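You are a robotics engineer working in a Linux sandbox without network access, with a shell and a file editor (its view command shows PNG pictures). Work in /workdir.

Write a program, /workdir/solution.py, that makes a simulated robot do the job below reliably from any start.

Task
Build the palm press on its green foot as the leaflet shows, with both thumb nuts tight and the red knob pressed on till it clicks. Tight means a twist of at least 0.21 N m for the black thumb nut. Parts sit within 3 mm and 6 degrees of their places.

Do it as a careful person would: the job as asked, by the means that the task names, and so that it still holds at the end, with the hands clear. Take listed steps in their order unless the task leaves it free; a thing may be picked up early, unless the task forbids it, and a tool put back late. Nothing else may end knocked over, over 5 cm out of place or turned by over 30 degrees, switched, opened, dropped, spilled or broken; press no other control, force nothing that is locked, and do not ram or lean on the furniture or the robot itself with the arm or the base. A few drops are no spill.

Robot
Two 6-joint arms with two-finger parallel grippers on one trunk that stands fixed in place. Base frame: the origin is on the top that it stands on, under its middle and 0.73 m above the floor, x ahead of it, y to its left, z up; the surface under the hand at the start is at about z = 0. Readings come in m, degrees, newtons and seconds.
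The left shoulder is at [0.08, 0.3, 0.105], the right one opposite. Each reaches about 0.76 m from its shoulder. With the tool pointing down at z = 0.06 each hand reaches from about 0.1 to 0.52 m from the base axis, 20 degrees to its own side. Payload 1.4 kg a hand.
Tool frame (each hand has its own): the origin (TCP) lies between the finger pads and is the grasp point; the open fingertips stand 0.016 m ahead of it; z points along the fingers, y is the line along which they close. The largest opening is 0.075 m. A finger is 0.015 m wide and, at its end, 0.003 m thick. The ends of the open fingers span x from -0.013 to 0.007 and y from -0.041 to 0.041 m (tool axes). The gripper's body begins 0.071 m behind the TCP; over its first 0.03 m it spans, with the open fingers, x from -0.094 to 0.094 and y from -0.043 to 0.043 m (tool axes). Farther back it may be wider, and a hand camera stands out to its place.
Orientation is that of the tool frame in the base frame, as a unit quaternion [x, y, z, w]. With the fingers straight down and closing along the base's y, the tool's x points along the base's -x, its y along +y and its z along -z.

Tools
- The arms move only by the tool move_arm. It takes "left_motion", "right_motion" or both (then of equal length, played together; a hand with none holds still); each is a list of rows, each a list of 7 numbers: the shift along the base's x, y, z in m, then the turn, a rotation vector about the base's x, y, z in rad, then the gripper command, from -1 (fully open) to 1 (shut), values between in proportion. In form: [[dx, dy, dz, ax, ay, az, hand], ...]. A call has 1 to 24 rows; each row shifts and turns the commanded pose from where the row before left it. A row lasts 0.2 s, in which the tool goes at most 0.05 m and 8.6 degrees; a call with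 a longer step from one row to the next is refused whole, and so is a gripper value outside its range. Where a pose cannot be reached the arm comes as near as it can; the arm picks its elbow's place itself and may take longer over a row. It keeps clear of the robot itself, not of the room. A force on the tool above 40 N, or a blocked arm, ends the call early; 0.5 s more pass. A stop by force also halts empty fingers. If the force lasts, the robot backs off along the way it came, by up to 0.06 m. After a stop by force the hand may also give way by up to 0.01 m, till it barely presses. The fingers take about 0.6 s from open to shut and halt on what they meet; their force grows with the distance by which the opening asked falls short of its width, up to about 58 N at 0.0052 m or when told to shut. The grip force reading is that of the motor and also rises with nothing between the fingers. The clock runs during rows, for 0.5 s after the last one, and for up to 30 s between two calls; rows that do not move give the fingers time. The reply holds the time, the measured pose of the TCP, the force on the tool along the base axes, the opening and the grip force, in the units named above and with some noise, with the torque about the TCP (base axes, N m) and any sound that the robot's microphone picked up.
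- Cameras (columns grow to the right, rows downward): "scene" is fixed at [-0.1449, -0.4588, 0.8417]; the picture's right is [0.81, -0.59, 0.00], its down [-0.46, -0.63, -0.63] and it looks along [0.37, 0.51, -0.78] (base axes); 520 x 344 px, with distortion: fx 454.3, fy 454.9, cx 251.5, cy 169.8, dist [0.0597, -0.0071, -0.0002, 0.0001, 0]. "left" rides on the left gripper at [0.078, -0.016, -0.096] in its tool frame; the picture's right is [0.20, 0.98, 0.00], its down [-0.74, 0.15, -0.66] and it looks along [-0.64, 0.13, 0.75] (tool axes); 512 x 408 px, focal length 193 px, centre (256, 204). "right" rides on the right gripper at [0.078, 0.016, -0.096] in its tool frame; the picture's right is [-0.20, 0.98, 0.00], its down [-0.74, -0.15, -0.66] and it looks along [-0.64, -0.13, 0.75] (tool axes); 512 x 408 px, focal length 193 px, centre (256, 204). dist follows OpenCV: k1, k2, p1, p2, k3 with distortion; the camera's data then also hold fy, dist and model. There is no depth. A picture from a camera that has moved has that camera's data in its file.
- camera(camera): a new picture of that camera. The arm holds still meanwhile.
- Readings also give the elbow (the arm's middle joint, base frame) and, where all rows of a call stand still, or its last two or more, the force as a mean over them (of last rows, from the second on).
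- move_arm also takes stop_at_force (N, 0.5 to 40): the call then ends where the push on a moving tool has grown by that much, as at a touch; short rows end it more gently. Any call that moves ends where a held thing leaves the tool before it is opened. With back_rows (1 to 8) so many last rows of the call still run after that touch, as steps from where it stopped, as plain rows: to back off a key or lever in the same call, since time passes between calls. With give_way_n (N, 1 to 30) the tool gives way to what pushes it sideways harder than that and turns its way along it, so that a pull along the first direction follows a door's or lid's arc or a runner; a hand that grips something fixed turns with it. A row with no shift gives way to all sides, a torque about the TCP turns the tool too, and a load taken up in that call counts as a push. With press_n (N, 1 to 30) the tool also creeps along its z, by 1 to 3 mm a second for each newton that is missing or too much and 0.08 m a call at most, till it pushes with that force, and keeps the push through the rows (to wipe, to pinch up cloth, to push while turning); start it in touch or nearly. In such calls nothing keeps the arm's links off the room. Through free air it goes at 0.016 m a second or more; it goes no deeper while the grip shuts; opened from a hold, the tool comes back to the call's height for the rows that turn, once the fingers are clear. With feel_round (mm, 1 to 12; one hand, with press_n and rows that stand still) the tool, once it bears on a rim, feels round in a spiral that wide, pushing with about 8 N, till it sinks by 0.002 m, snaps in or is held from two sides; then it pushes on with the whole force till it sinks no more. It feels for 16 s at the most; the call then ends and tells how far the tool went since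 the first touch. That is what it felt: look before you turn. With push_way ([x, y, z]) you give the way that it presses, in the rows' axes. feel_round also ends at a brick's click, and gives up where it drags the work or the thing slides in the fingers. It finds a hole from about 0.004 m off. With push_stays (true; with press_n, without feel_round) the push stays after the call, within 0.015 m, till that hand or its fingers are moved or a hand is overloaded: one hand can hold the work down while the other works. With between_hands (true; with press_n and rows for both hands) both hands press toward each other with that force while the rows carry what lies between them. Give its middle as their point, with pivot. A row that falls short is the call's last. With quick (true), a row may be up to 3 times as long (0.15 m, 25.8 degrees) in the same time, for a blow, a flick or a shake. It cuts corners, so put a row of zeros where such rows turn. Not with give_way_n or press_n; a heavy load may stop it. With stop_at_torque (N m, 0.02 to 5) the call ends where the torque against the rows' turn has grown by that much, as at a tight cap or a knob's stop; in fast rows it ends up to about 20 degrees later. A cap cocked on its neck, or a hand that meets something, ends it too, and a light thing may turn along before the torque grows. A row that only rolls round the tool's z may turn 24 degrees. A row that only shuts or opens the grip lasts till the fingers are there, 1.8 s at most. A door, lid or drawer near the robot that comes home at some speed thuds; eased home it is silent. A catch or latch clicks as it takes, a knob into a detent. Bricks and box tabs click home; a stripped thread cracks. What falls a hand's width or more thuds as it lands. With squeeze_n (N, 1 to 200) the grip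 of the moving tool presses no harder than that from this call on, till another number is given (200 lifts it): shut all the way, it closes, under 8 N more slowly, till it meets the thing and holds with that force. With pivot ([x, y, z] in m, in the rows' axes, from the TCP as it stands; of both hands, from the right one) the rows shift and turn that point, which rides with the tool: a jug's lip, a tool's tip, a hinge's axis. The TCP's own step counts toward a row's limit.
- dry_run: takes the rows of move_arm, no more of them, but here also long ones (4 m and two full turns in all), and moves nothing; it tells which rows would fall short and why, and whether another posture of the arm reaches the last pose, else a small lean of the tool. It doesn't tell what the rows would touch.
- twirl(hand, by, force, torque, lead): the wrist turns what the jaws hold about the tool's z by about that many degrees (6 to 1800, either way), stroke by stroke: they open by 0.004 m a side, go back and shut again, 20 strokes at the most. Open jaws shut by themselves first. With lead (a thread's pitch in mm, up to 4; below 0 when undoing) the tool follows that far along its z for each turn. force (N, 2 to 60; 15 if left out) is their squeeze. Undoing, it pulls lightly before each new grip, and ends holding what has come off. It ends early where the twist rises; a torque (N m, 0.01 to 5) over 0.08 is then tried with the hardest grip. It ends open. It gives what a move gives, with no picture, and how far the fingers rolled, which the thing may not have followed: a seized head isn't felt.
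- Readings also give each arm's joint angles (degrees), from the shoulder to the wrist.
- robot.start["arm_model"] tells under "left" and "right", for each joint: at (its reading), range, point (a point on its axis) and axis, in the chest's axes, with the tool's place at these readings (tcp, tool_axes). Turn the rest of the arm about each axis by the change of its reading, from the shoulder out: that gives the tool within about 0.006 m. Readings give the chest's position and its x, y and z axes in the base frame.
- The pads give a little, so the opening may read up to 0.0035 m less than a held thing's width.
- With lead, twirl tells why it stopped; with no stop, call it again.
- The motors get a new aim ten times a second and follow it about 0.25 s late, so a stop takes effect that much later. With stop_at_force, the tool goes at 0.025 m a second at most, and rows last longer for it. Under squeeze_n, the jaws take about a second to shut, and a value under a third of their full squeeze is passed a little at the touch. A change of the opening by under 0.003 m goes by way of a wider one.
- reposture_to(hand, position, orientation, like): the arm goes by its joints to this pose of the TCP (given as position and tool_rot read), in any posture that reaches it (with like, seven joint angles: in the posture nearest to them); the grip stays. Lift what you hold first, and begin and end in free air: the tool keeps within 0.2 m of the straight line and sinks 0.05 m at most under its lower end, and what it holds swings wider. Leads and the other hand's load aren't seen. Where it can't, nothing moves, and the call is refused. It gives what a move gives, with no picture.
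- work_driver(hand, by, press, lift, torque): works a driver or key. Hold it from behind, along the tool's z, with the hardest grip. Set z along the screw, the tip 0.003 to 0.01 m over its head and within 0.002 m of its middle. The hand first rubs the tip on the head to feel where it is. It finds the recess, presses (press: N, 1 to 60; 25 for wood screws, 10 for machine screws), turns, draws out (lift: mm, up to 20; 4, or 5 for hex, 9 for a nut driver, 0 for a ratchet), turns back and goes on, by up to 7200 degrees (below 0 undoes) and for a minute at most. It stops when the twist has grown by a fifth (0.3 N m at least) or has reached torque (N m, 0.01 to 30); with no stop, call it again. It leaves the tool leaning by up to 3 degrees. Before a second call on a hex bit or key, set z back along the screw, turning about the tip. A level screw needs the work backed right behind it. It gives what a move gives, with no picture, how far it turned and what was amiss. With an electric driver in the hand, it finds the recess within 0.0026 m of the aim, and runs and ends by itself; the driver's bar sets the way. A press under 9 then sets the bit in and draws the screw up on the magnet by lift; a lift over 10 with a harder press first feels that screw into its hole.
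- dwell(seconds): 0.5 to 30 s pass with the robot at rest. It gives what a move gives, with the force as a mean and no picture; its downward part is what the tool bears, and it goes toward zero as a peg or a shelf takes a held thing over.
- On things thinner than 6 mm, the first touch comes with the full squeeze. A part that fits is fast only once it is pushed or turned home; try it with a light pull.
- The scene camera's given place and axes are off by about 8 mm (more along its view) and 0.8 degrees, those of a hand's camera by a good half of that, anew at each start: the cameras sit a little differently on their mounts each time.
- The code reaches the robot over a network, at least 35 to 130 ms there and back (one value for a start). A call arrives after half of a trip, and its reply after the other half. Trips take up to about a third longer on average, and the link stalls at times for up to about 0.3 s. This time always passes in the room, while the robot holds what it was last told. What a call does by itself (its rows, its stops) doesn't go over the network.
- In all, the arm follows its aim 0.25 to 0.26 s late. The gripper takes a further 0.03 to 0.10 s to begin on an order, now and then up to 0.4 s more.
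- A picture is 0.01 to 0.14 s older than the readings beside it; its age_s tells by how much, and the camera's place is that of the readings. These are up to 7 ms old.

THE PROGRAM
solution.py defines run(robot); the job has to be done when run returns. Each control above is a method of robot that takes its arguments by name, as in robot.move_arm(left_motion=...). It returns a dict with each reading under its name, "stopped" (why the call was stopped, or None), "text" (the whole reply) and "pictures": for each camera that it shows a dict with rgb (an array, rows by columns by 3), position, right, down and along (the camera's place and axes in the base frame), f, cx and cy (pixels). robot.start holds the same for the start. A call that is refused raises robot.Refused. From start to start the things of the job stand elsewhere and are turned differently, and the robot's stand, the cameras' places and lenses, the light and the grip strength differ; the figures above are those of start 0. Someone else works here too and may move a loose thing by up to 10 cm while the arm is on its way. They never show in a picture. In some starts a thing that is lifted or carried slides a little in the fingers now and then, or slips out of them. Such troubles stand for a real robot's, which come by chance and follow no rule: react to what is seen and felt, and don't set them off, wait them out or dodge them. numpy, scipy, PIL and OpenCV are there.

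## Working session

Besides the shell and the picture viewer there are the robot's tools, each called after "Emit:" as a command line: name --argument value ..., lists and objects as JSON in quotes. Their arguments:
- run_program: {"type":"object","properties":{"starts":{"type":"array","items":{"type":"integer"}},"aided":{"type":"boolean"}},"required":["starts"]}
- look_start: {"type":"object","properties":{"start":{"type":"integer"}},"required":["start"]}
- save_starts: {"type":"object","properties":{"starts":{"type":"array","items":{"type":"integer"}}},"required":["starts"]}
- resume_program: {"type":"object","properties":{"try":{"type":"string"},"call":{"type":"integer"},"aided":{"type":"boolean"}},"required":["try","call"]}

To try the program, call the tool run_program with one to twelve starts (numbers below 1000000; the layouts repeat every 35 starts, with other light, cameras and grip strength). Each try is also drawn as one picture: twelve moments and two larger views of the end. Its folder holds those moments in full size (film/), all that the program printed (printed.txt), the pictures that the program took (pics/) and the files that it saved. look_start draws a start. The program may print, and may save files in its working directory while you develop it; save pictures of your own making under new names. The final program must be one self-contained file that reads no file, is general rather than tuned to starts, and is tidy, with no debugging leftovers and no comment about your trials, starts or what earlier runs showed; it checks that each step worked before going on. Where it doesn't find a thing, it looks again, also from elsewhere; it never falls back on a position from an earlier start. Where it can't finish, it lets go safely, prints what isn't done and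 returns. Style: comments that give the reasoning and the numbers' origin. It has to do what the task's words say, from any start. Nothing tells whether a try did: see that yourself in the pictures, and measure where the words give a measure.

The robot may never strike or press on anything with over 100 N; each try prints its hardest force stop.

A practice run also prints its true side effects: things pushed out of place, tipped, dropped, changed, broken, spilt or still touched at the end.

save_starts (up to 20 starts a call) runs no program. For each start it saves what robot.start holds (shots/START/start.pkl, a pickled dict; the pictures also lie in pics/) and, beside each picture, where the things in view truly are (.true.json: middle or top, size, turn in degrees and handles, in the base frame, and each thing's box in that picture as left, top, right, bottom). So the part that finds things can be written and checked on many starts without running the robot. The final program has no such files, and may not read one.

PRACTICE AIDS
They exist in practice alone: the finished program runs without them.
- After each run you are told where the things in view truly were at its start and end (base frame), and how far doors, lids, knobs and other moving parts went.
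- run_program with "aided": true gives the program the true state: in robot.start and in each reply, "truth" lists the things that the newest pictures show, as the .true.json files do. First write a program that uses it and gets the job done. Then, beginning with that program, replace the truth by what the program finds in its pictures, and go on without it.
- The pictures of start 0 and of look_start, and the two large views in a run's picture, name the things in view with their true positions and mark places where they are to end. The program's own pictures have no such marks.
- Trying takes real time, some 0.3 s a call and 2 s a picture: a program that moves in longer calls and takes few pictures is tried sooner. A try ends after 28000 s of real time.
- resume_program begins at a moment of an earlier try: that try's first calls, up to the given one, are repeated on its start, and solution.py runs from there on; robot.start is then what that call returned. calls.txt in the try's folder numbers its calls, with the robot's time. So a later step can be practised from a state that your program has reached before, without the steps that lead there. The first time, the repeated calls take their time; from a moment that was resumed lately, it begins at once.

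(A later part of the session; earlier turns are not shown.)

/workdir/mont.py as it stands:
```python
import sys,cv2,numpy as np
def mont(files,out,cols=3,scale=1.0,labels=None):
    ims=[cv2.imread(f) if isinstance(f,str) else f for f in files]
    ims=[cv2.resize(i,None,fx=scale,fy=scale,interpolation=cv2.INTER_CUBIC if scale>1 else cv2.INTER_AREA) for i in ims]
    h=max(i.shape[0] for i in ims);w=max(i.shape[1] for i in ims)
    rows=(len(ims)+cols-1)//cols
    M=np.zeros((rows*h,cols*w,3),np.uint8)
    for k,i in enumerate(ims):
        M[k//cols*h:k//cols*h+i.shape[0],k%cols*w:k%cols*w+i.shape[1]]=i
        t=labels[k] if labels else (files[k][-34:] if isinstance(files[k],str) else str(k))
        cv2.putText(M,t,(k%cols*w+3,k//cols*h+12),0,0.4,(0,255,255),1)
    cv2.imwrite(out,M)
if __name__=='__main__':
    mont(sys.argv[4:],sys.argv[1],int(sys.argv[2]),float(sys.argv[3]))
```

```bash
cd /workdir && cat src/d_vision* src/f_search*
```

```text
# ---------------------------------------------------------------- pictures

def camera_pose(picture):
    axes = np.column_stack([picture["right"], picture["down"], picture["along"]])
    return pose(picture["position"], Rotation.from_matrix(axes).as_matrix())


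def sample(image, pixels, smoothing=cv2.INTER_LINEAR):
    """An image's values at a 2-d array of pixel positions; zero outside it."""
    return cv2.remap(image, pixels.astype(np.float32), None, smoothing)


def ramp(values, zero_at, one_at):
    return np.clip((values - zero_at) / (one_at - zero_at), 0, 1)


class View:
    """A picture from a hand's camera, with the camera's pose in the room."""

    def __init__(self, arm, picture):
        self.arm, self.posture, self.opening = arm, arm.posture(), arm.opening
        self.rgb = np.asarray(picture["rgb"])
        self.focus = picture["f"]
        self.centre = np.array([picture["cx"], picture["cy"]]) - 0.5  # counts pixel middles
        self.foot_fit = None
        self.follow_calibration()

    def follow_calibration(self):
        """Take the pose from the arm's calibration and blank out the hand itself."""
        mount = self.arm.mount(self.arm.errors)
        self.frame = self.arm.tool_at(self.posture, self.arm.errors) @ mount
        hand = self.outline_mask(hand_pieces(self.opening), mount)
        self.clear = 1 - cv2.dilate(hand, np.ones((7, 7), np.uint8))
        self.clear[:3] = self.clear[-3:] = self.clear[:, :3] = self.clear[:, -3:] = 0

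    @property
    def eye(self):
        return self.frame[:3, 3]

    def project(self, points, camera=None):
        """Pixel positions; what lies behind the camera lands far outside the picture."""
        seen = carry(inverse(self.frame if camera is None else camera), points)
        depth = seen[..., 2:]
        pixels = self.centre + self.focus * seen[..., :2] / np.maximum(depth, 0.01)
        return np.where(depth > 0.01, pixels, -1e4)

    def shows(self, points):
        columns, rows = np.clip(np.rint(self.project(points)).astype(int), 0,
                                np.array(self.clear.shape[::-1]) - 1).T
        return self.clear[rows, columns] > 0

    def outline_mask(self, pieces, camera=None):
        """The pixels covered by some convex pieces, each given by its points."""
        mask = np.zeros(self.rgb.shape[:2], np.uint8)
        for points in pieces:
            pixels = self.project(points.reshape(-1, 3), camera)
            pixels = pixels[pixels[:, 0] > -1e4]
            if len(pixels):
                cv2.fillConvexPoly(mask, cv2.convexHull(np.rint(pixels).astype(np.int32)), 1)
        return mask

    def smooth(self, blur=0.6):
        return cv2.GaussianBlur(self.rgb.astype(np.float32), (0, 0), blur)

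    def tones(self):
        """Brightness, redness and blueness against the bench top, as logarithms.

        Ratios to the bench cancel the camera's colour cast; the last two also ignore shadows.
        """
        red, green, blue = cv2.split(np.log((self.smooth(0.8) + 4) / (self.arm.bench_colour + 4)))
        return green, red - green, blue - green

    def colour(self, name):
        """How much each pixel has the named colour, from 0 to 1."""
        return COLOURS[name](*self.tones()).astype(np.float32)


# Each ramp runs from a tone that the bench or a shadow may have to one that the part has.
COLOURS = {
    "green": lambda light, red, blue: ramp(red, -0.2, -0.36),
    "brass": lambda light, red, blue: ramp(blue, -0.4, -0.8),
    "red": lambda light, red, blue: ramp(red, 0.45, 0.8),
    "black": lambda light, red, blue: (ramp(light, -0.3, -0.6) * ramp(blue, -0.05, 0.05)
                                       * ramp(abs(red), 0.3, 0.15)),
    "steel": lambda light, red, blue: (ramp(light, -0.8, -0.5) * ramp(blue, 0.01, 0.06)
                                       * ramp(abs(red), 0.3, 0.15)),
    "wood": lambda light, red, blue: ramp(red, 0.05, 0.12) * ramp(blue, -0.05, -0.12),
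    "paper": lambda light, red, blue: ramp(light, -0.5, -0.2) * ramp(blue, 0.05, 0.11),
}


def normals_of(view, camera, points, tangents):
    """Pixel positions of edge points and the unit normals of their edges in the picture."""
    pixels = view.project(points, camera)
    along = view.project(points + 0.1 * MM * tangents, camera) - pixels
    return pixels, along[..., ::-1] * (1, -1) / (norm(along)[..., None] + 1e-12)


def find_edges(image, pixels, normals, reach, wire):
    """Offset along each normal to the clearest colour step, or thin line, and its size."""
    offsets = np.arange(-reach - 2.5, reach + 2.51, 0.5)
    across = pixels[:, None] + offsets[:, None] * normals[:, None]
    along = normals[:, None, ::-1] * (1, -1)
    profile = np.atleast_3d(sum(sample(image, across + k * along, cv2.INTER_CUBIC)
                                for k in (-1, 0, 1)) / 3)
    if wire:
        steps = norm(profile[:, 4:-4] - (profile[:, 8:] + profile[:, :-8]) / 2)
    else:
        steps = norm(profile[:, 5:-3] - profile[:, 3:-5])
    before, here, after, offsets = steps[:, :-2], steps[:, 1:-1], steps[:, 2:], offsets[5:-5]
    peaks = here * ((here >= before) & (here > after))
    best = np.argmax(peaks * np.exp(-(offsets / reach) ** 2), axis=1)
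    at = np.arange(len(pixels)), best
    bend = np.minimum(before[at] - 2 * here[at] + after[at], -1e-6)
    return offsets[best] + np.clip(0.25 * (before[at] - after[at]) / bend, -0.5, 0.5), peaks[at]


def unhidden_edges(view, thing, others=()):
    """The thing's edge points and tangents that no piece of the kit hides in this view."""
    points, tangents = thing.edges(view.eye)
    seen = ~np.any([other.hides(points, view.eye) for other in (thing, *others)], axis=0)
    return points[seen], tangents[seen]


def visible_edges(view, thing, others=()):
    """Those of them that also lie in the picture, and not behind the hand."""
    points, tangents = unhidden_edges(view, thing, others)
    shown = view.shows(points)
    return points[shown], tangents[shown]


def edge_equations(view, image, camera, points, tangents, reach, wire=False):
    """Normal equations for the camera step that lays the points onto the picture's edges.

    Also returns each point's weight: near 1 on a clear edge that is already met, else near 0.
    """
    if len(points) == 0:
        return np.zeros((6, 6)), np.zeros(6), np.zeros(0)
    pixels, normals = normals_of(view, camera, points, tangents)
    offsets, sizes = find_edges(image, pixels, normals, reach, wire)
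    # Grain makes steps of up to about 3 grey levels.
    support = sizes ** 2 / (sizes ** 2 + 6 ** 2) / (1 + (offsets / (0.3 * reach)) ** 2) ** 2
    # Edges under 2.5 pixels apart blur into one another.
    apart = pixels[:, None] - pixels
    ahead = abs(np.einsum("ijk,ik->ij", apart, normals))
    beside = abs(np.einsum("ijk,ik->ij", apart, normals[:, ::-1] * (1, -1)))
    crowded = ((ahead > 0.6) & (ahead < 2.5) & (beside < 1.5)).any(1)
    # Neighbouring points err together, so each counts as good to 0.3 of the reach only.
    weights = support * np.where(crowded, 0.1, 1) / (0.3 * reach) ** 2
    seen = carry(inverse(camera), points)
    slopes = np.c_[normals, -(normals * seen[:, :2]).sum(1) / seen[:, 2]]
    slopes *= view.focus / seen[:, 2:]
    slopes = np.c_[-slopes, np.cross(slopes, seen)]
    return slopes.T @ (slopes * weights[:, None]), slopes.T @ (weights * offsets), support


def fit_camera(view, image, edges, start, spreads, reaches):
    """Move a camera from its start pose, held there by the spreads, till the edges match.

    Returns the pose, the information that the picture alone gives, and the points' weights.
    """
    camera, hold = start, np.diag(1 / np.square(spreads))
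    for reach in reaches:
        information, pull, support = edge_equations(view, image, camera, *edges, reach)
        camera = camera @ step(np.linalg.solve(information + hold,
                                               pull + hold @ step_between(camera, start)))
    return camera, information, support


def refine(thing, views, spreads, others, about):
    """Move a thing till its edges match; the spreads hold it back, about a frame in the room."""
    start, images = thing.frame, [view.smooth() for view in views]
    hold = step_outside(inverse(about) @ start)
    hold = hold.T @ np.diag(1 / np.square(spreads)) @ hold
    for reach in (3, 2, 2, 2):
        total, pulls = hold.copy(), hold @ step_between(thing.frame, start)
        for view, image in zip(views, images):
            information, pull, _ = edge_equations(view, image, view.frame,
                                                  *visible_edges(view, thing, others), reach, thing.wire)
            # A step of the thing acts like the opposite step of the camera.
            like = -step_outside(inverse(view.frame) @ thing.frame)
            total, pulls = total + like.T @ information @ like, pulls + like.T @ pull
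        thing.frame = thing.frame @ step(np.linalg.solve(total, pulls))


def edge_field(rgb, wire):
    """Each pixel's edge direction as a doubled angle, scaled by how it stands out nearby."""
    slopes = np.atleast_3d(cv2.GaussianBlur(rgb.astype(np.float32), (0, 0), 0.8))
    if wire:  # a thin line shows in the slope of the slope
        slopes = np.dstack(np.gradient(slopes, axis=(0, 1)))
    down, right = np.gradient(slopes, axis=(0, 1))
    strength = (down ** 2 + right ** 2).sum(2)
    # Grain leaves slopes of about 1.5 grey levels a pixel.
    usual = (strength + cv2.GaussianBlur(strength, (0, 0), 2.5)) + 1.5 ** 2
    return np.dstack([(right ** 2 - down ** 2).sum(2), 2 * (right * down).sum(2)]) / usual[..., None]


def edge_scores(thing, views, frames, others):
    """For each of some nearby poses, the share of a thing's edges that the views bear out."""
    moves = np.array(frames) @ inverse(thing.frame)
    axes, shifts = moves[:, :3, :3].transpose(0, 2, 1), moves[:, None, :3, 3]
    scores, count = np.zeros(len(moves)), 10  # so that a handful of points can't score high
    for view in views:
        points, tangents = unhidden_edges(view, thing, others)
        if view.shows(points).any():
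            pixels, normals = normals_of(view, view.frame, points @ axes + shifts, tangents @ axes)
            left, top = corner = np.maximum(pixels.min((0, 1)) - 8, 0).astype(int)
            right, bottom = (pixels.max((0, 1)) + 8).astype(int)
            crop = np.s_[top:bottom, left:right]
            field = np.dstack([edge_field(view.rgb[crop], thing.wire), view.clear[crop]])
            (cos, sin, shown), (x, y) = sample(field, pixels - corner).T, normals.T
            scores += (shown * (cos * (x * x - y * y) + sin * 2 * x * y)).sum(0)
            count += shown.sum(0)
    return scores / count


def colour_share(thing, views):
    """How much of a thing's outline is filled with its own colour."""
    masks = [view.outline_mask(thing.pieces()) * view.clear for view in views]
    filled = sum((mask * view.colour(LOOKS[thing.kind][0])).sum() for mask, view in zip(masks, views))
    return filled / (np.sum(masks) + 1)


def spread_out(frame, about, *choices):
    """A pose moved in all the ways that lists of shifts and turns about a frame combine to."""
    sixes = np.array(list(itertools.product(*choices)), float)
    moves = np.tile(np.eye(4), (len(sixes), 1, 1))
    moves[:, :3, 3], moves[:, :3, :3] = sixes[:, :3], Rotation.from_rotvec(sixes[:, 3:]).as_matrix()
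    return about @ moves @ inverse(about) @ frame


def locate(thing, views, frames, spreads, others=(), about=None):
    """The best of some poses for a thing, refined, and the share of its edges that are met.

    A pose some millimetres from the expected one has to be better by a sixth to win. Edges
    count only together with the right colour, as an empty seat has much the same ones.
    """
    moved = Thing(thing.kind, thing.frame)
    ends = np.c_[thing.hull[::20], np.ones(len(thing.hull[::20]))].T
    off = np.square((frames - thing.frame) @ ends).sum(1).mean(1)
    liking, best = 6 + np.exp(-off / (4 * MM) ** 2), -np.inf
    for angle in DEG * np.arange(0, 360, 45 if thing.wire else 360):  # where the wire begins
        scores = liking * edge_scores(thing, views, spun(frames, angle), others)
        if scores.max() > best:
            best, moved.frame = scores.max(), spun(frames[scores.argmax()], angle)
    refine(moved, views, spreads, others, pose(moved.middle) if about is None else about)
    back = thing.wire * np.arctan2(*(inverse(moved.frame) @ thing.frame)[1::-1, 0])
    met = edge_scores(moved, views, [moved.frame], others)[0]
    return spun(moved.frame, back), met * ramp(colour_share(moved, views), 0.05, 0.25)


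def both_ways(most, pitch):
    count = int(most / pitch)
    return pitch * np.arange(-count, count + 1)


def locate_resting(thing, views, within, others=()):
    """Locate a thing that keeps its height and tilt; it may have shifted and turned a little."""
    shifts = both_ways(within, 1.3 * MM)
    turns = [0] if thing.looks_round else both_ways(within, 2 * MM) / thing.reach
    frames = spread_out(thing.frame, pose(thing.middle), shifts, shifts, [0], [0], [0], turns)
    return locate(thing, views, frames, [3 * MM, 3 * MM, 0.3 * MM, 0.1 * DEG, 0.1 * DEG, 10 * DEG],
                  others)


def cup_votes(die, views):
    """How many more views show the die's cup where it is thought to be than at its other end.

    In the cup the brightness varies by over a tenth, on the flat end by a fiftieth.
    """
    votes = 0
    for view, (height, way) in itertools.product(views, ((die.height, 1), (0, -1))):
        face = carry(die.frame, np.vstack([circle_points(0, 0, height, radius * MM)[:, :3]
                                           for radius in (3, 6, 9)]))
        sight = view.eye - face.mean(0)
        if way * die.frame[:3, 2] @ sight > 0.4 * norm(sight) and view.shows(face).all():
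            votes += way * np.sign(sample(view.tones()[0], view.project(face)[None]).std() - 0.07)
    return votes


def locate_tumbled(thing, views, within, others):
    """Like locate_resting, but a part with much the same outline both ways may be upside down."""
    def evidence(frame, met):
        moved = Thing(thing.kind, frame)
        if thing.kind == "die":
            return 10 * cup_votes(moved, views)
        return (met - 0.2) * sum(len(visible_edges(view, moved, others)[0]) for view in views)

    found = locate_resting(thing, views, within, others)
    if thing.kind in ("die", "nut", "bridge"):
        other = locate_resting(Thing(thing.kind, thing.upended(thing.frame)), views, within, others)
        if evidence(*other) > evidence(*found) + 5:  # edge points beyond what chance meets
            return other
    return found


def locate_held(part, view, tool, others):
    """Locate a part in the fingers. They centre it along y, but it may slide down, and the
    bridge's weight may also swing it.
    """
    pads = tool @ pose(PAD)
    level = pads @ pose(axes=turn([0, np.arctan2(-tool[2, 0], -tool[2, 2]), 0]))
    swings = both_ways(15 * DEG, 2 * MM / part.reach) if part.kind == "bridge" else [0]
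    frames = spread_out(part.frame, level, both_ways(4 * MM, 1.2 * MM), [0],
                        MM * np.arange(-3, 34, 1.5), [0], swings, [0])
    spreads = [1.5 * MM, 0.3 * MM, 1.5 * MM, 0.3 * DEG, DEG, 0.3 * DEG]
    return locate(part, [view], frames, spreads, others, pads)


def best_shift(evidence, mask, reach):
    """The shift in pixels that lays a mask over the most evidence, which is signed."""
    padded = np.pad(evidence.astype(np.float32), reach)
    scores = cv2.matchTemplate(padded, mask.astype(np.float32), cv2.TM_CCORR)
    return np.array(cv2.minMaxLoc(scores)[3]) - reach


class Plan:
    """A top-down grid over the bench; rows run along x, columns along y."""

    def __init__(self, least, most, cell):
        self.least, self.cell = np.array(least), cell
        self.places = np.stack(np.meshgrid(*(np.arange(a, b, cell) for a, b in zip(least, most)),
                                           indexing="ij"), -1)

    def pixels(self, view, height):
        return view.project(np.dstack([self.places, np.full(self.places.shape[:2], height)]))

    def offsets(self, reach):
        """The x and y of the cells of a square kernel."""
        count = int(np.ceil(reach / self.cell))
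        return self.cell * np.mgrid[-count:count + 1, -count:count + 1]


def mean_under(image, kernel):
    kernel = kernel.astype(np.float32)
    return cv2.filter2D(image.astype(np.float32), -1, kernel / kernel.sum(),
                        borderType=cv2.BORDER_CONSTANT)


# ---------------------------------------------------------------- finding things

def mosaics(views, plan, heights, in_the_way=()):
    """The views' tones laid onto level planes and averaged, steep and near views first.

    Only what truly lies in a plane comes out sharp in it. Tall pieces in the way are left out.
    """
    sums = np.zeros((len(heights), *plan.places.shape[:2], 4), np.float32)
    for view in views:
        rows, columns = np.indices(view.clear.shape)
        rays = np.dstack([columns - view.centre[0], rows - view.centre[1], view.focus + 0 * rows])
        steep = np.maximum(-rays @ view.frame[2, :3] / norm(rays), 0)
        clear = view.clear > view.outline_mask(in_the_way)
        weight = (clear * steep ** 4 / view.eye[2] ** 2).astype(np.float32)
        weighted = cv2.merge([tone * weight for tone in view.tones()] + [weight])
        lens = np.array([[view.focus, 0, view.centre[0]], [0, view.focus, view.centre[1]], UP])
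        for total, height in zip(sums, heights):
            cells = [[0, plan.cell, plan.least[0]], [plan.cell, 0, plan.least[1]], height * UP, UP]
            total += cv2.warpPerspective(weighted, lens @ inverse(view.frame)[:3] @ cells,
                                         total.shape[1::-1],
                                         flags=cv2.INTER_LINEAR | cv2.WARP_INVERSE_MAP)
    return np.moveaxis(sums[..., :3] / (sums[..., 3:] + 1e-3), -1, 1)


def footprint(thing, cell):
    """A thing near the origin as it is seen from high above: white on black, rows along x."""
    half = int(norm(carry(thing.frame, thing.hull)[:, :2]).max() / cell) + 4
    image = np.zeros((2 * half + 1,) * 2, np.uint8)
    for points in thing.pieces():
        sixteenths = np.rint(16 * (points[:, 1::-1] / cell + half)).astype(np.int32)
        cv2.fillConvexPoly(image, cv2.convexHull(sixteenths), 255, shift=4)
    if thing.kind in ("sleeve", "nut") and thing.looks_round:  # the bore is their clearest mark
        image[np.hypot(*(np.indices(image.shape) - half)) * cell < thing.solids[-1].radius] = 0
    return image


def sightings(thing, tones, plan, free):
    """The likeliest poses, by outline and colour, of a thing that is given resting at the origin."""
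    field = edge_field(np.dstack(tones) * (70, 140, 210), False)  # hues vary less than brightness
    colour = COLOURS[LOOKS[thing.kind][0]](*tones)
    headings, scores = DEG * np.arange(0, 360, 360 if thing.looks_round else 6), []
    for heading in headings:
        inside = footprint(Thing(thing.kind, spun(pose(), heading) @ thing.frame), plan.cell)
        outline = edge_field(inside[..., None], False)
        along = sum(cv2.filter2D(field[..., i], -1, outline[..., i]) for i in (0, 1))
        scores.append(along / norm(outline).sum() * mean_under(colour, inside) * free)
    scores = np.array(scores)
    for _ in range(10):
        heading, *cell = np.unravel_index(scores.argmax(), scores.shape)
        place = plan.places[tuple(cell)]
        yield scores.max(), spun(pose([*place, 0]), headings[heading]) @ thing.frame
        scores[(np.cos(headings - headings[heading]) > 0.9)[:, None, None]
               & (norm(plan.places - place) < 15 * MM)] = 0


def leaflet_fronts(shares, plan):
    """For each column of the plan, the x at which the bench gives way to a leaflet."""
    paper = mean_under(shares, np.ones((3, 3))) > 0.5
    paper[plan.places[..., 0] < 0.35] = False  # nearer, what is pale is robot or kit
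    paper[-1] = True
    # The median passes over steel parts, which are as pale as paper but narrow.
    fronts = plan.places[paper.argmax(0), 0, 0]
    fronts = median_filter(fronts, int(0.15 / plan.cell), mode="nearest")
    return minimum_filter1d(fronts, int(0.03 / plan.cell))


def best_views(thing, views, others):
    """The five nearest views that show most of a thing."""
    def shows_most(view):
        return len(visible_edges(view, thing, others)[0]) > len(unhidden_edges(view, thing)[0]) / 2

    return sorted(filter(shows_most, views), key=lambda view: norm(view.eye - thing.place))[:5]


class Bench:
    """The foot, the parts, and all else that the hands have to keep clear of."""

    def __init__(self, views, foot):
        self.foot = foot
        self.parts = [Thing(kind) for kind in (*LOOKS, "sleeve", "nut")]
        self.fixed = [Thing("robot", pose()), Thing("ledges", pose())]
        self.plan = plan = Plan((-0.06, -0.9), (0.66, 0.7), 2 * MM)
        paper, wood = (COLOURS[name](*mosaics(views, plan, [0])[0]) for name in ("paper", "wood"))
        self.fronts = leaflet_fronts(paper, plan)
        walled = paper[abs(plan.places[:, 0, 0] - 0.25) < 0.1].mean(0) > 0.4
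        self.wall = plan.places[0, walled & (plan.places[0, :, 1] < -0.42), 1].max(initial=-0.9)
        # Wooden holders: their holes are closed, then all that is as narrow as a part is dropped.
        wood = (wood > 0.5).astype(np.uint8)
        for change, size in ((cv2.MORPH_CLOSE, 22 * MM), (cv2.MORPH_OPEN, 45 * MM)):
            wood = cv2.morphologyEx(wood, change, np.ones((int(size / plan.cell) | 1,) * 2))
        self.to_holders = plan.cell * np.minimum(cv2.distanceTransform(1 - wood, cv2.DIST_L2, 5), 1000)

    def things(self, *but):
        return [thing for thing in (self.foot, *self.parts)
                if thing.frame is not None and thing not in but]

    def loose(self):
        return [part for part in self.parts if part.frame is not None and not part.fitted]

    def missing(self):
        return [part for part in self.parts if part.frame is None]

    def distance(self, points, *but):
        """How far points are from everything but the named things; beyond 5 cm only roughly."""
        cells = np.rint((points[:, :2] - self.plan.least) / self.plan.cell).astype(int)
        rows, columns = np.clip(cells, 0, np.array(self.plan.places.shape[:2]) - 1).T
        x, y, z = points.T
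        gaps = [0.89 * (self.fronts[columns] - x) + 0.45 * z,  # a leaflet leans back by 27 degrees
                y - self.wall - 55 * MM,  # the joints' motors stand out sideways
                np.hypot(self.to_holders[rows, columns], np.maximum(z - 38 * MM, 0)),
                2 * z,  # the bench's height is known best, so half the gap to it will do
                *(thing.distance(points) for thing in self.fixed)]
        gaps = np.min(gaps, axis=0)
        for thing in self.things(*but):
            near = norm(points - thing.place) < thing.reach + 0.05
            if near.any():
                gaps[near] = np.minimum(gaps[near], thing.distance(points[near]))
        return gaps

    def free_cells(self, plan, height, *but):
        points = np.insert(plan.places.reshape(-1, 2), 2, height, axis=1)
        return (self.distance(points, *but) > 3 * MM).reshape(plan.places.shape[:2]).astype(np.uint8)

    def stopovers(self, part, arms, tilts):
        """Poses for a part on the most open spots that are handy for the arms."""
        plan = Plan((-0.05, -0.7), (0.6, 0.7), 5 * MM)
        low, high = (plan.cell * cv2.distanceTransform(self.free_cells(plan, height, part),
                                                       cv2.DIST_L2, 5) for height in (0.005, 0.07))
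        scores = np.minimum(low, 0.06) + np.minimum(high, 0.12)  # the hand is wider at the top
        scores[low < norm(part.hull[:, :2]).max() + 12 * MM] = -np.inf
        x, y = plan.places[..., 0], plan.places[..., 1] - self.foot.place[1]
        scores[(x < 0.1) | (y > 0.22) | (y < -0.32)] = -np.inf  # keep to the kit's own area
        # An arm is freest from 0.22 to 0.38 m off its base.
        strains = [np.maximum(abs(norm(plan.places - arm.base[:2]) - 0.3) - 0.08, 0) for arm in arms]
        frames = []
        for strain in strains + [np.mean(strains, axis=0)]:
            handy = scores - 0.4 * strain
            if np.isfinite(handy.max()):
                spot = plan.places.reshape(-1, 2)[handy.argmax()]
                scores[norm(plan.places - spot) < 0.04] = -np.inf
                headings = DEG * np.arange(0, 360, 15)
                # Laid in line with an arm, a round part can be tipped up by the wrist.
                if tilts[0] > 45 and part.kind != "bridge":
                    way = min((spot - arm.base[:2] for arm in arms), key=norm)
                    headings = np.arctan2(*way[::-1]) + DEG * np.array([0, 15, -15, 180, 165, 195])
                frames += [part.resting([*spot, 0], turn(heading * UP) @ turn([0, tilt * DEG, 0]))
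                           for heading in headings for tilt in {*tilts, *np.negative(tilts)}]
        return frames

    def likely_places(self, views, fallen):
        """Sightings of the missing kinds. They stand on the bench, or have fallen and may then
        lie in any way, also on the foot.
        """
        plan = Plan((-0.06, self.foot.place[1] - 0.55), (0.6, self.foot.place[1] + 0.4), 2 * MM)
        floors = {0: self.free_cells(plan, 5 * MM)}
        if fallen:
            floors[18 * MM] = self.free_cells(plan, 27 * MM) & (
                self.free_cells(plan, 5 * MM, self.foot) > floors[0])
        guesses, heights = [], []
        for kind, floor in itertools.product(sorted({part.kind for part in self.missing()}), floors):
            for tilt in LOOKS[kind][1] if fallen else [0]:
                thing = Thing(kind)
                thing.frame = thing.resting(floor * UP, turn([tilt * DEG, 0, 0]))
                guesses.append((thing, floors[floor]))
                heights.append(floor + LOOKS[kind][1][tilt] * MM)
        tall = [points for thing in self.things() for points in thing.pieces()
                if points[:, 2].max() > 0.05]
        return [(score, Thing(guess.kind, frame))
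                for (guess, free), tones in zip(guesses, mosaics(views, plan, heights, tall))
                for score, frame in sightings(guess, tones, plan, free) if score > 0.1]

    def find_missing(self, views, fallen):
        """Give each missing part the best pose that the views bear out, or else a hint."""
        hinted = [(0.4, Thing(part.kind, frame)) for part in self.missing() for frame in part.hints]
        known, checked = self.things(), []
        for score, thing in hinted + self.likely_places(views, fallen):
            thing.frame, met = locate_resting(thing, best_views(thing, views, known), 7 * MM, known)
            checked.append((score * met, met, thing))
        for score, met, thing in sorted(checked, key=lambda each: -each[0]):
            part = next((part for part in self.missing() if part.kind == thing.kind), None)
            if part and all(norm((other.middle - thing.middle)[:2]) > 18 * MM
                            for other in self.loose()):
                note('sighted', part.kind, thing.middle, thing.frame[2, 2], met, score / (met + 1e-9)) if met > thing.least_met and score > 0.062 or not part.hints else None  #DBG
                # Outline, colour and edges together give chance likenesses 0.055 at most.
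                if met > thing.least_met and score > 0.062:
                    if fallen:
                        thing.frame, _ = locate_tumbled(thing, best_views(thing, views, known),
                                                        7 * MM, known)
                    part.frame, part.tumbled = thing.frame, fallen
                part.hints = part.hints or [thing.frame]
```

```bash
cd /workdir && cat src/a_geo* src/b_shapes*; cat dev.py off.py e13.py
```

```text
"""Build the palm press: die, two sleeves, bridge, two thumb nuts, spring, ram, knob.

The fits are about half a millimetre wide, while the arms are soft, sticky and read
several degrees wrong. So each arm first calibrates itself by looking at the foot, the
parts are found in those same pictures, and every part is measured again by the hand's
camera before it is gripped and before it is put in.

Units are m, rad, N and s. A pose is a 4 x 4 matrix. "The room" is the base frame, pinned
to the foot where that was first seen.
"""
import collections
import contextlib
import functools
import itertools

import cv2
import numpy as np
from scipy.ndimage import maximum_filter1d, median_filter, minimum_filter1d
from scipy.spatial.transform import Rotation

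MM = 1e-3
DEG = np.pi / 180
UP = np.array([0.0, 0.0, 1.0])


class Failed(Exception):
    """A step did not work out; the text says what was seen or felt."""


class Hopeless(Exception):
    """Trying again would not help."""


# ---------------------------------------------------------------- geometry

def turn(vector):
    """The rotation matrix of a rotation vector."""
    return cv2.Rodrigues(np.array(vector, float))[0]


def turn_of(matrix):
    """The rotation vector of a rotation matrix or a pose."""
    return Rotation.from_matrix(matrix[:3, :3]).as_rotvec()


def pose(place=(0, 0, 0), axes=None):
    result = np.eye(4)
    result[:3, 3] = place
    if axes is not None:
        result[:3, :3] = axes
    return result


def inverse(frame):
    return pose(-frame[:3, 3] @ frame[:3, :3], frame[:3, :3].T)


def carry(frame, points):
    """Points given in a frame, as seen from outside it."""
    return np.asarray(points) @ frame[:3, :3].T + frame[:3, 3]


def step(six):
    """The pose of a shift and a rotation vector."""
    return pose(six[:3], turn(six[3:]))


def step_between(first, second):
    """The six numbers for which first @ step(six) is second."""
    change = inverse(first) @ second
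    return np.r_[change[:3, 3], turn_of(change)]


def step_outside(frame):
    """The matrix that restates a small step of a frame as a step outside it."""
    axes = frame[:3, :3]
    return np.block([[axes, np.cross(frame[:3, 3], axes.T).T], [0 * axes, axes]])


def raised(frame, height):
    return pose(height * UP) @ frame


def spun(frame, angle):
    return frame @ pose(axes=turn(angle * UP))


def blend(first, second, share):
    return first @ step(share * step_between(first, second))


def norm(vector):
    return np.linalg.norm(vector, axis=-1)


def hand_axes(heading, tilt, lean=0.0):
    """Fingers down, swung forward by tilt toward the heading, and sideways by lean."""
    return (turn(heading * UP) @ turn([lean, 0, 0]) @ turn([0, -tilt, 0])
            @ np.diag([-1.0, 1.0, -1.0]))


# ---------------------------------------------------------------- shapes

def line_points(start, end, count):
    """Points along a line, each with the line's direction."""
    start, end = np.array(start, float), np.array(end, float)
    shares = np.arange(1, count + 1)[:, None] / (count + 1)
    return np.c_[start + shares * (end - start),
                 np.tile((end - start) / norm(end - start), (count, 1))]


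def circle_points(x, y, z, radius):
    """Points round a level circle, about 2.5 mm apart, each with its tangent."""
    angle = np.linspace(0, 2 * np.pi, 3 + int(radius / 0.43 / MM), endpoint=False)
    cos, sin = np.cos(angle), np.sin(angle)
    return np.c_[x + radius * cos, y + radius * sin, z + 0 * cos, -sin, cos, 0 * cos]


def slab(starts, ways, low, high):
    """Where rays enter and leave the space between two values of one coordinate."""
    one, other = (low - starts) / ways, (high - starts) / ways
    return np.minimum(one, other), np.maximum(one, other)


def ball(starts, ways, radius):
    """Where rays enter and leave a ball, or a disc, round the origin."""
    a, b = (ways * ways).sum(1), (starts * ways).sum(1)
    root = np.sqrt(np.maximum(b * b - a * ((starts * starts).sum(1) - radius ** 2), 0))
    return (-b - root) / a, (root - b) / a


def outside_distance(*beyond):
    """Signed distance from a solid, given how far points lie beyond each pair of faces."""
    beyond = np.array(beyond)
    return np.sqrt(np.square(np.maximum(beyond, 0)).sum(0)) + np.minimum(beyond.max(0), 0)


SKIN = 0.15 * MM  # solids shrink by this in sight tests, so as not to hide their own edges


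class Round:
    """An upright cylinder, given in mm."""

    def __init__(self, radius, low, high, x=0, y=0):
        self.radius, self.low, self.high, self.x, self.y = MM * np.array([radius, low, high, x, y])

    def edges(self, eye):
        x, y, radius = self.x, self.y, self.radius
        found = [circle_points(x, y, z, radius) for z in (self.low, self.high)]
        facing = np.arctan2(eye[1] - y, eye[0] - x)
        aside = np.arccos(radius / max(np.hypot(eye[0] - x, eye[1] - y), radius))
        count = max(2, int((self.high - self.low) / (3.5 * MM)))
        for angle in (facing - aside, facing + aside):
            at = x + radius * np.cos(angle), y + radius * np.sin(angle)
            found.append(line_points((*at, self.low), (*at, self.high), count))
        return np.vstack(found)

    def span(self, points, ways):
        return ball(points[:, :2] - (self.x, self.y), ways[:, :2], self.radius - SKIN)

    def hides(self, points, eye):
        ways = eye - points + 1e-12
        enters, leaves = zip(slab(points[:, 2], ways[:, 2], self.low + SKIN, self.high - SKIN),
                             self.span(points, ways))
        return np.minimum(np.minimum(*leaves), 1) > np.maximum(np.maximum(*enters), 0)

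    def beside(self, x, y):
        return [np.hypot(x - self.x, y - self.y) - self.radius]


class Mouth(Round):
    """The rim of a hole in a level face."""

    def __init__(self, radius, height, x=0):
        super().__init__(radius, height, height, x)

    def edges(self, _eye):
        return circle_points(self.x, self.y, self.high, self.radius)

    def hides(self, points, _eye):
        return np.zeros(len(points), bool)


class Dome(Round):
    """The cap of a ball, given by its base's radius and its two heights."""

    def __init__(self, *sizes):
        super().__init__(*sizes)
        rise = self.high - self.low
        self.curve = (self.radius ** 2 + rise ** 2) / (2 * rise)
        self.centre = (self.high - self.curve) * UP

    def edges(self, eye):
        far = norm(eye - self.centre)
        axes = np.linalg.svd([eye - self.centre])[2][::-1]  # its last row lies along the sight
        rim = circle_points(0, 0, 0, self.curve * np.sqrt(max(1 - (self.curve / far) ** 2, 0)))
        rim = np.c_[rim[:, :3] @ axes + self.centre + (eye - self.centre) * (self.curve / far) ** 2,
                    rim[:, 3:] @ axes]
        return np.vstack([rim[rim[:, 2] > self.low], [0, 0, self.high, 1, 0, 0],
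                          circle_points(0, 0, self.low, self.radius)[::7]])

    def span(self, points, ways):
        return ball(points - self.centre, ways, self.curve - SKIN)


class Coil(Round):
    """A spring, seen as the middle line of its wire: six turns, with half a turn flat at each end."""

    def edges(self, _eye):
        turns = np.linspace(0, 6, 150)
        heights = np.interp(turns, (0.5, 5.5), (self.low + 0.8 * MM, self.high - 0.8 * MM))
        around = (self.radius - 0.7 * MM) * np.exp(2j * np.pi * turns)
        points = np.c_[around.real, around.imag, heights]
        tangents = np.gradient(points, axis=0)
        return np.c_[points, tangents / norm(tangents)[:, None]]

    hides = Mouth.hides


class Block:
    """An upright box about the z axis, given in mm by its half sizes and two heights."""

    def __init__(self, half_x, half_y, low, high):
        self.half_x, self.half_y, self.low, self.high = MM * np.array([half_x, half_y, low, high])

    def edges(self, _eye):
        corners = np.array([(1, 1), (-1, 1), (-1, -1), (1, -1)]) * (self.half_x, self.half_y)
        found = []
        for one, other in zip(corners, np.roll(corners, 1, 0)):
            count = int(norm(one - other) / (4 * MM))
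            found += [line_points((*one, z), (*other, z), count) for z in (self.low, self.high)]
            found.append(line_points((*one, self.low), (*one, self.high), 3))
        return np.vstack(found)

    def hides(self, points, eye):
        enter, leave = slab(points, eye - points + 1e-12,
                            np.array([-self.half_x, -self.half_y, self.low]) + SKIN,
                            np.array([self.half_x, self.half_y, self.high]) - SKIN)
        return np.minimum(leave.min(1), 1) > np.maximum(enter.max(1), 0)

    def beside(self, x, y):
        return [abs(x) - self.half_x, abs(y) - self.half_y]


# The kit's dimensions, measured photogrammetrically. Each origin is the middle of the
# underside. Foot and bridge are long along their x.
SHAPES = {
    "foot": [Block(84.9, 44.9, 0.6, 17.9), Round(13.2, 17.8, 17.9)]
    + [Round(3.7, 17.9, 108.3, x=x) for x in (-50, 50)]
    + [Round(3.9, 108.3, 122.4, x=x) for x in (-50, 50)]
    + [Round(5.1, 17.9, 22.1, x=x, y=y) for x in (-74.1, 74.1) for y in (-33, 33)],
    "die": [Round(13.3, 0, 18.3), Mouth(10.6, 19.2)],
    "sleeve": [Round(11, 0, 75), Mouth(5.5, 0), Mouth(5.5, 75)],
    "bridge": [Block(67.9, 18, 0.4, 16), Round(8.8, 16, 24.2), Mouth(6.6, 0.4), Mouth(6.6, 24.2)]
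    + [Mouth(4.2, z, x) for x in (-50, 50) for z in (0.4, 16)],
    "nut": [Round(14.7, 5.3, 15), Round(7.8, 0.4, 5.3), Mouth(4.1, 0.4), Mouth(4.1, 15)],
    "spring": [Coil(11.7, 0, 30)],
    "ram": [Round(5.8, 0.8, 82.4), Round(14, 82.4, 90), Round(4.7, 90, 100.6)],
    "knob": [Round(11.8, 0.1, 16.1), Round(20.9, 16.1, 25.2), Dome(20.9, 25.2, 32.2), Mouth(5.5, 0.1)],
    "press": [Block(68, 20, 0, 124)],  # the room that the built press takes
    # The camera mast and the arms' turrets, as wide as dry_run keeps a hand away from them.
    "robot": [Round(55, 0, 65), Round(25, 65, 900)]
    + [Round(radius, 0, high, x=60, y=y) for radius, high in ((78, 100), (56, 165))
       for y in (-300, 300)],
    "ledges": [Round(38, 33, 60, x=60, y=y) for y in (-222, 222)],  # they jut from the turrets
}
# Each part's colour, the tilts about its x axis at which it can come to rest, and for each
# of them the height in mm of what then shows from above.
LOOKS = {"bridge": ("green", {0: 16, 90: 36, 180: 24}),
         "die": ("brass", {0: 20, 90: 13, 180: 20}),
         "knob": ("red", {0: 23, 59.5: 18, 180: 16}),
         "nut": ("black", {0: 15, 90: 15, 180: 10}),
         "sleeve": ("steel", {0: 75, 90: 11}),
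         "ram": ("steel", {0: 89, 84.3: 10}),
         "spring": ("steel", {0: 29, 90: 12})}


class Thing:
    """A piece of the kit and where it is believed to be (None while that is unknown)."""

    def __init__(self, kind, frame=None):
        self.kind, self.frame, self.solids = kind, frame, SHAPES[kind]
        self.hull = np.vstack([solid.edges(UP)[:, :3] for solid in self.solids])
        self.height, self.reach = self.hull[:, 2].max(), norm(self.hull).max()
        self.wire = isinstance(self.solids[0], Coil)
        # A part that is there has a third or more of its edges met, the thin and shiny spring
        # and ram a fifth; clutter stays under these shares.
        self.least_met = 0.15 if kind in ("spring", "ram") else 0.22
        self.fitted = self.tumbled = False
        self.step_done = None
        self.hints = []  # poses to check first while it is missing

    @property
    def place(self):
        return self.frame[:3, 3]

    @property
    def upright(self):
        return self.frame[2, 2] > np.cos(15 * DEG)

    @property
    def looks_round(self):
        return self.kind not in ("bridge", "foot") and abs(self.frame[2, 2]) > np.cos(15 * DEG)

    @property
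    def middle(self):
        return carry(self.frame, self.height / 2 * UP)

    @property
    def top(self):
        return carry(self.frame, self.hull)[:, 2].max()

    def resting(self, place, axes):
        """The pose with these axes in which it rests with its middle above a place."""
        turned = (self.hull - self.height / 2 * UP) @ axes.T
        return pose(place - turned[:, 2].min() * UP, axes) @ pose(-self.height / 2 * UP)

    def upended(self, frame):
        return frame @ pose(self.height * UP, turn([np.pi, 0, 0]))

    def pieces(self):
        return [carry(self.frame, solid.edges(UP)[:, :3]) for solid in self.solids]

    def edges(self, eye):
        """Points on the edges and outlines as seen from the eye, and their tangents."""
        eye = carry(inverse(self.frame), eye)
        found = np.vstack([solid.edges(eye) for solid in self.solids])
        return carry(self.frame, found[:, :3]), found[:, 3:] @ self.frame[:3, :3].T

    def hides(self, points, eye):
        back = inverse(self.frame)
        points, eye = carry(back, points), carry(back, eye)
        return np.any([solid.hides(points, eye) for solid in self.solids], axis=0)

    def distance(self, points):
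        """The hands come from above, so all that lies under an upright solid counts as in it."""
        x, y, z = carry(inverse(self.frame), points).T
        under = np.inf if self.upright else 0
        return np.min([outside_distance(*solid.beside(x, y),
                                        np.maximum(z - solid.high, solid.low - under - z))
                       for solid in self.solids], axis=0)


WIDEST = 0.075
PAD = MM * np.array([-2, 0, 6])  # the middle of the pads' ends, in the tool frame
# A finger is a blade. Its sections in mm, measured with the other hand's camera:
# tool z, least and greatest tool x, and thickness outward from the pad.
FINGER_SECTIONS = MM * np.array([(15.7, -6.3, 5.4, 3.0), (-12, -30, 6, 7.6), (-30, -46, 6, 15.2),
                                 (-44, -66, 6, 21), (-52, -92, 6, 24), (-71, -92, 6, 25)])
# Straight stretches of a finger's outline in its own camera: (x, from the pad, z) in mm.
FINGER_OUTLINE = [((5.39, 0, 15.63), (5.39, 3.04, 15.63), 1),
                  ((5.39, 3.04, 15.63), (5.94, 7.62, -12.02), 10),
                  ((5.94, 7.62, -12.02), (6.03, 23.74, -50.69), 16),
                  ((-6.28, 0, 15.62), (-45.47, 1.78, -30.0), 14)]


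def hand_pieces(opening):
    """Fingers, slide plate and motor as convex pieces, 2 x 2 x 2 corners in the tool frame."""
    pieces = []
    for side in (-1, 1):
        rings = [[[(x, side * (opening / 2 + y), z) for x in (least, most)] for y in (0, thick)]
                 for z, least, most, thick in FINGER_SECTIONS]
        pieces += [np.array(pair) for pair in zip(rings, rings[1:])]
    return pieces + [box_corners((-94, 6), (-43, 43), (-88, -71)),
                     box_corners((-73, -15), (-29, 29), (-195, -88))]


def box_corners(xs, ys, zs):
    return MM * np.array(list(itertools.product(xs, ys, zs)), float).reshape(2, 2, 2, 3)


@functools.lru_cache(maxsize=32)
def hand_surface(opening):
    """Points on the whole hand with its camera, too close for a stud to pass between them."""
    rails = box_corners((-94, 6), (-43, 43), (-71, -58))
    camera = box_corners((70, 102), (-38, 38), (-127, -90))
    bracket = box_corners((-15, 70), (-22, 22), (-122, -105))
    found = []
    for corners in hand_pieces(opening) + [rails, camera, bracket]:
        for axis in range(3):
            first, second = np.moveaxis(corners, axis, 0)
            count = int(norm(second - first).max() / (8 * MM)) + 2
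            corners = np.linspace(first, second, count, axis=axis)
        outer = np.ones(corners.shape[:3], bool)
        outer[1:-1, 1:-1, 1:-1] = False
        found.append(corners[outer])
    return np.unique(np.vstack(found).round(4), axis=0)




# ======== development wrapper
import pickle as _pk, time as _time, os as _os, traceback as _tb
np.set_printoptions(precision=3, suppress=True, linewidth=200)
_LOG = []; _T0 = _time.time(); _NOTES = [None]; _TRUTH = {}; _CLOCK = [0]
def note(*a):
    s = '[%d %.0fs] ' % (_call(), _CLOCK[0]) + ' '.join('%.3f' % x if isinstance(x, (float, np.floating)) else str(x).replace('\n', '') for x in a)
    if _NOTES[0]: _NOTES[0].write(s + '\n'); _NOTES[0].flush()
    else: print(s)
_KIND = {'brass nest die':'die','spacer sleeve':'sleeve','green press bridge':'bridge','return spring':'spring','steel ram':'ram','black thumb nut':'nut','red palm knob':'knob'}
_BASE = [0]
def _call(): return _BASE[0] + len(_LOG) - 1
def _named():
    import sys, types
    if 'sol_dev' not in sys.modules:
        m = sys.modules['sol_dev'] = types.ModuleType('sol_dev')
        for k, v in list(globals().items()):
            if isinstance(v, type) and v.__module__ == Job.__module__ or k in ('Handling', 'Grasp'): setattr(m, k, v)
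        for v in list(vars(m).values()):
            if isinstance(v, type): v.__module__ = 'sol_dev'
def checkpoint(job, *what):
    if _NOTES[0]:
        _named(); _pk.dump((job, what), open('ck%03d.pkl' % _call(), 'wb')); note('CK', *what[:2])
def restore(robot, path):
    _named(); job, what = _pk.load(open('/workdir/' + path, 'rb')); _BASE[0] = int(path[-7:-4])
    for arm in job.arms: arm.robot = robot
    return job, what
def debug_view(view, thing):
    """save a zoomed overlay; return the truth of that kind"""
    if not _NOTES[0]: return ''
    p = unhidden_edges(view, thing)[0]
    if len(p):
        u = view.project(p); c = (u.min(0) + u.max(0)) / 2; S = 300 / (np.ptp(u, axis=0).max() + 30)
        im = cv2.warpAffine(view.rgb[..., ::-1], np.array([[S, 0, 150 - S * c[0]], [0, S, 150 - S * c[1]]]), (300, 300), flags=cv2.INTER_CUBIC)
        for x, y in np.rint((u - c) * S + 150).astype(int): im[y - 1:y + 1, x - 1:x + 1] = (0, 255, 255)
        _os.makedirs('dbg', exist_ok=True); cv2.imwrite('dbg/%03d_%s.png' % (_call(), thing.kind), im)
    return [(t['centre'], t.get('tilt')) for t in _LOG[-1][2].get('truth') or [] if _KIND.get(t['name']) == thing.kind and norm(t['centre'][:2] - thing.place[:2]) < 0.04]
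class _Rec:
    def __init__(s, r): s._r = r; s.start = r.start; s.Refused = r.Refused; _LOG.append(('start', {}, r.start)); s.truth = r.start.get('truth')
    def __reduce__(s): return (str, ('robot',))
    def __getattr__(s, n):
        def f(**k):
            try: r = getattr(s._r, n)(**k)
            except s.Refused as e:
                _LOG.append((n, k, str(e))); note('REFUSED', n, e); raise
            _LOG.append((n, k, r)); _CLOCK[0] = r.get('clock', _CLOCK[0]); s.truth = r.get('truth')
            extra = {a: b for a, b in r.items() if b and not a.startswith(('left', 'right', 'chest')) and a not in ('text', 'clock', 'pictures', 'truth', 'taken') and not a.startswith(('stopped in', 'stops so', 'dry'))}
            if extra: note('REPLY', n, extra)
            return r
        return f
_run = run
def run(robot):
    _NOTES[0] = open('notes.txt', 'w')
    try: _run(_Rec(robot))
    except BaseException:
        note(_tb.format_exc().replace('\n', ' | ')); print(_tb.format_exc()[-500:])
    finally:
        note('END real', _time.time() - _T0, 'cpu', _time.process_time()); _pk.dump(_LOG, open('log.pkl', 'wb'))
import pickle,json,sys,time,glob
sys.tracebacklimit=-3
import sol_dev
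from sol_dev import *
from mont import mont
KIND={'brass nest die':'die','spacer sleeve':'sleeve','green press bridge':'bridge','return spring':'spring','steel ram':'ram','black thumb nut':'nut','red palm knob':'knob'}
class Fake:
    def __init__(s,start): s.start=start
    def __reduce__(s): return (str,('robot',))
def load(d,upto=None):
    """replay a log: arms, views (with .truth, .call), truth list"""
    L=pickle.load(open(d+'/log.pkl','rb'))[:upto]
    R=Fake(L[0][2]); arms={n:Arm(R,n) for n in ('left','right')}; views=[]; truth={}
    for i,(n,k,r) in enumerate(L):
        if isinstance(r,str): continue
        for t in r.get('truth') or []: truth[t['name'],tuple(t['centre'])]=t
        if n=='move_arm':
            for a in arms.values():
                if a.name+'_motion' in k:
                    T=chain(a.base,a.aim)[0]
                    for row in k[a.name+'_motion']: T=pose(T[:3,3]+row[:3],turn(row[3:6])@T[:3,:3])
                    a.aim=unchain(a.base,T); a.take_reading(r)
        elif n=='reposture_to':
            a=arms[k['hand']]; a.aim=unchain(a.base,pose(k['position'],Rotation.from_quat(k['orientation']).as_matrix())); a.take_reading(r)
        elif n=='camera' and k['camera'] in arms:
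            v=View(arms[k['camera']],r['pictures'][k['camera']]); v.truth=r.get('truth'); v.call=i; views.append(v)
    return list(arms.values()),views,list(truth.values())
def draw(v,things,col=(0,255,255),S=1,im=None,frame=None,others=()):
    if im is None: im=cv2.resize(v.rgb[...,::-1],None,fx=S,fy=S,interpolation=cv2.INTER_CUBIC)
    for t in things:
        p,_=visible_edges(v,t,others)
        for u in v.project(p,frame): 
            x,y=np.rint((u+.5)*S-.5).astype(int)
            if 0<=x<im.shape[1] and 0<=y<im.shape[0]: im[y,x]=col
    return im
def to_room(foot,truth,true_foot=None):
    if not truth: return foot.frame@inverse(pose([round((foot.place[0]-.03)/.05)*.05+.03,round((foot.place[1]-.01)/.05)*.05+.01,0],turn(90*DEG*UP)))
    h=np.array([t for t in truth if t['name']=='ram holder'][0]['centre'])+(-.1,.215,0); h[2]=0
    if abs(h[1]-foot.place[1])>0.04: h[:2]=.28,.06
    return foot.frame@inverse(pose(h,turn(90*DEG*UP)))
def ck(run,call=None):
    import os
    fs=sorted(glob.glob('runs/%s/ck*.pkl'%run),key=lambda f:int(f.split('ck')[-1][:-4]))
    if call is not None: fs=[f for f in fs if int(f.split('ck')[-1][:-4])<=call]
    return pickle.load(open(fs[-1],'rb'))
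def log(run): return pickle.load(open('runs/%s/log.pkl'%run,'rb'))
def replay(run,upto=None):
    """views of a run with its own calibration; job of the last checkpoint; truth->room"""
    job,_=ck(run,upto); arms,views,truth=load('runs/'+run,upto)
    for a,b in zip(arms,job.arms): a.errors,a.bench_colour=b.errors,b.bench_colour
    for v in views: v.follow_calibration()
    return job,views,to_room(job.bench.foot,truth)
def zoom(v,point,half=40,S=4,things=()):
    u=np.rint(v.project(point)).astype(int); im=draw(v,things,S=S)
    im=cv2.copyMakeBorder(im,*[half*S]*4,cv2.BORDER_CONSTANT)
    return np.ascontiguousarray(im[max(u[1],0)*S:(max(u[1],0)+2*half)*S,max(u[0],0)*S:(max(u[0],0)+2*half)*S])
def renew(b):
    """bring an old checkpoint's things up to the present classes"""
    b.fixed=[Thing("robot",pose()),Thing("ledges",pose())]
    for t in [b.foot,*b.parts]:
        n=Thing(t.kind,t.frame); n.fitted=t.fitted; t.__dict__.update(n.__dict__)
    return b

# practice: let parts fall once, early in a carry; skip the screwing
_travel, _dropped, _rng = travel, [], [None]
def travel(bench, arm, end, **options):
    if _rng[0] is None: _rng[0] = np.random.default_rng(int(abs(arm.errors.sum()) * 1e9))
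    if arm.held and arm.held not in _dropped:
        _dropped.append(arm.held)
        way = find_way(bench, arm, end)
        if way and _rng[0].random() < {'die': .6, 'sleeve': .4, 'bridge': .6, 'nut': .5}.get(arm.held.kind, .9):
            k = min(_rng[0].integers(1, 10), len(way) - 1)
            drive(arm, way[:k + 1])
            arm.grip = 1 - 2 * (arm.grasp.hold.width + 4 * MM) / WIDEST
            note('FORCED DROP', arm.held.kind, (arm.tool @ arm.in_hand)[:3, 3])
            drive(arm, (way[k:] + way[-1:] * 3)[:3])
            arm.grip = 1.0
            raise Failed('forced drop')
    _travel(bench, arm, end, **options)
_screw, _nuts, _do = Job.screw, [], []
def _maybe_screw(self, nut):
    if not _do: _do.append(_rng[0].random() < 0.25)
    if _do[0]:
        _screw(self, nut); _nuts.append(nut)
        if len(_nuts) == 2:
            for each in _nuts:
                yaws = lambda: [(t['centre'], t.get('turn'), t.get('yaw_deg'), t.get('yaw')) for t in self.arm.robot.camera(camera='scene')['truth'] if 'nut' in t['name']]
                self.park(); note('RECHECK before', yaws()); _screw(self, each); self.park(); note('RECHECK after', yaws())
Job.screw = _maybe_screw
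_search = Job.search
def _capped(self):
    if _CLOCK[0] > 2600: raise SystemExit
    _search(self)
Job.search = _capped
_build = Job.build
def _keep_building(self):
    while True:
        try: return _build(self)
        except Hopeless as why:
            note('HOPELESS', why); print('HOPELESS', why); checkpoint(self, 'hopeless')
            first = self.steps_left()[0]
            if first[0] not in ('die', 'nut'): raise
            STEPS.remove(first)
            self.bench.parts = [p for p in self.bench.parts if p.frame is not None]
Job.build = _keep_building
print = lambda *a: None
```

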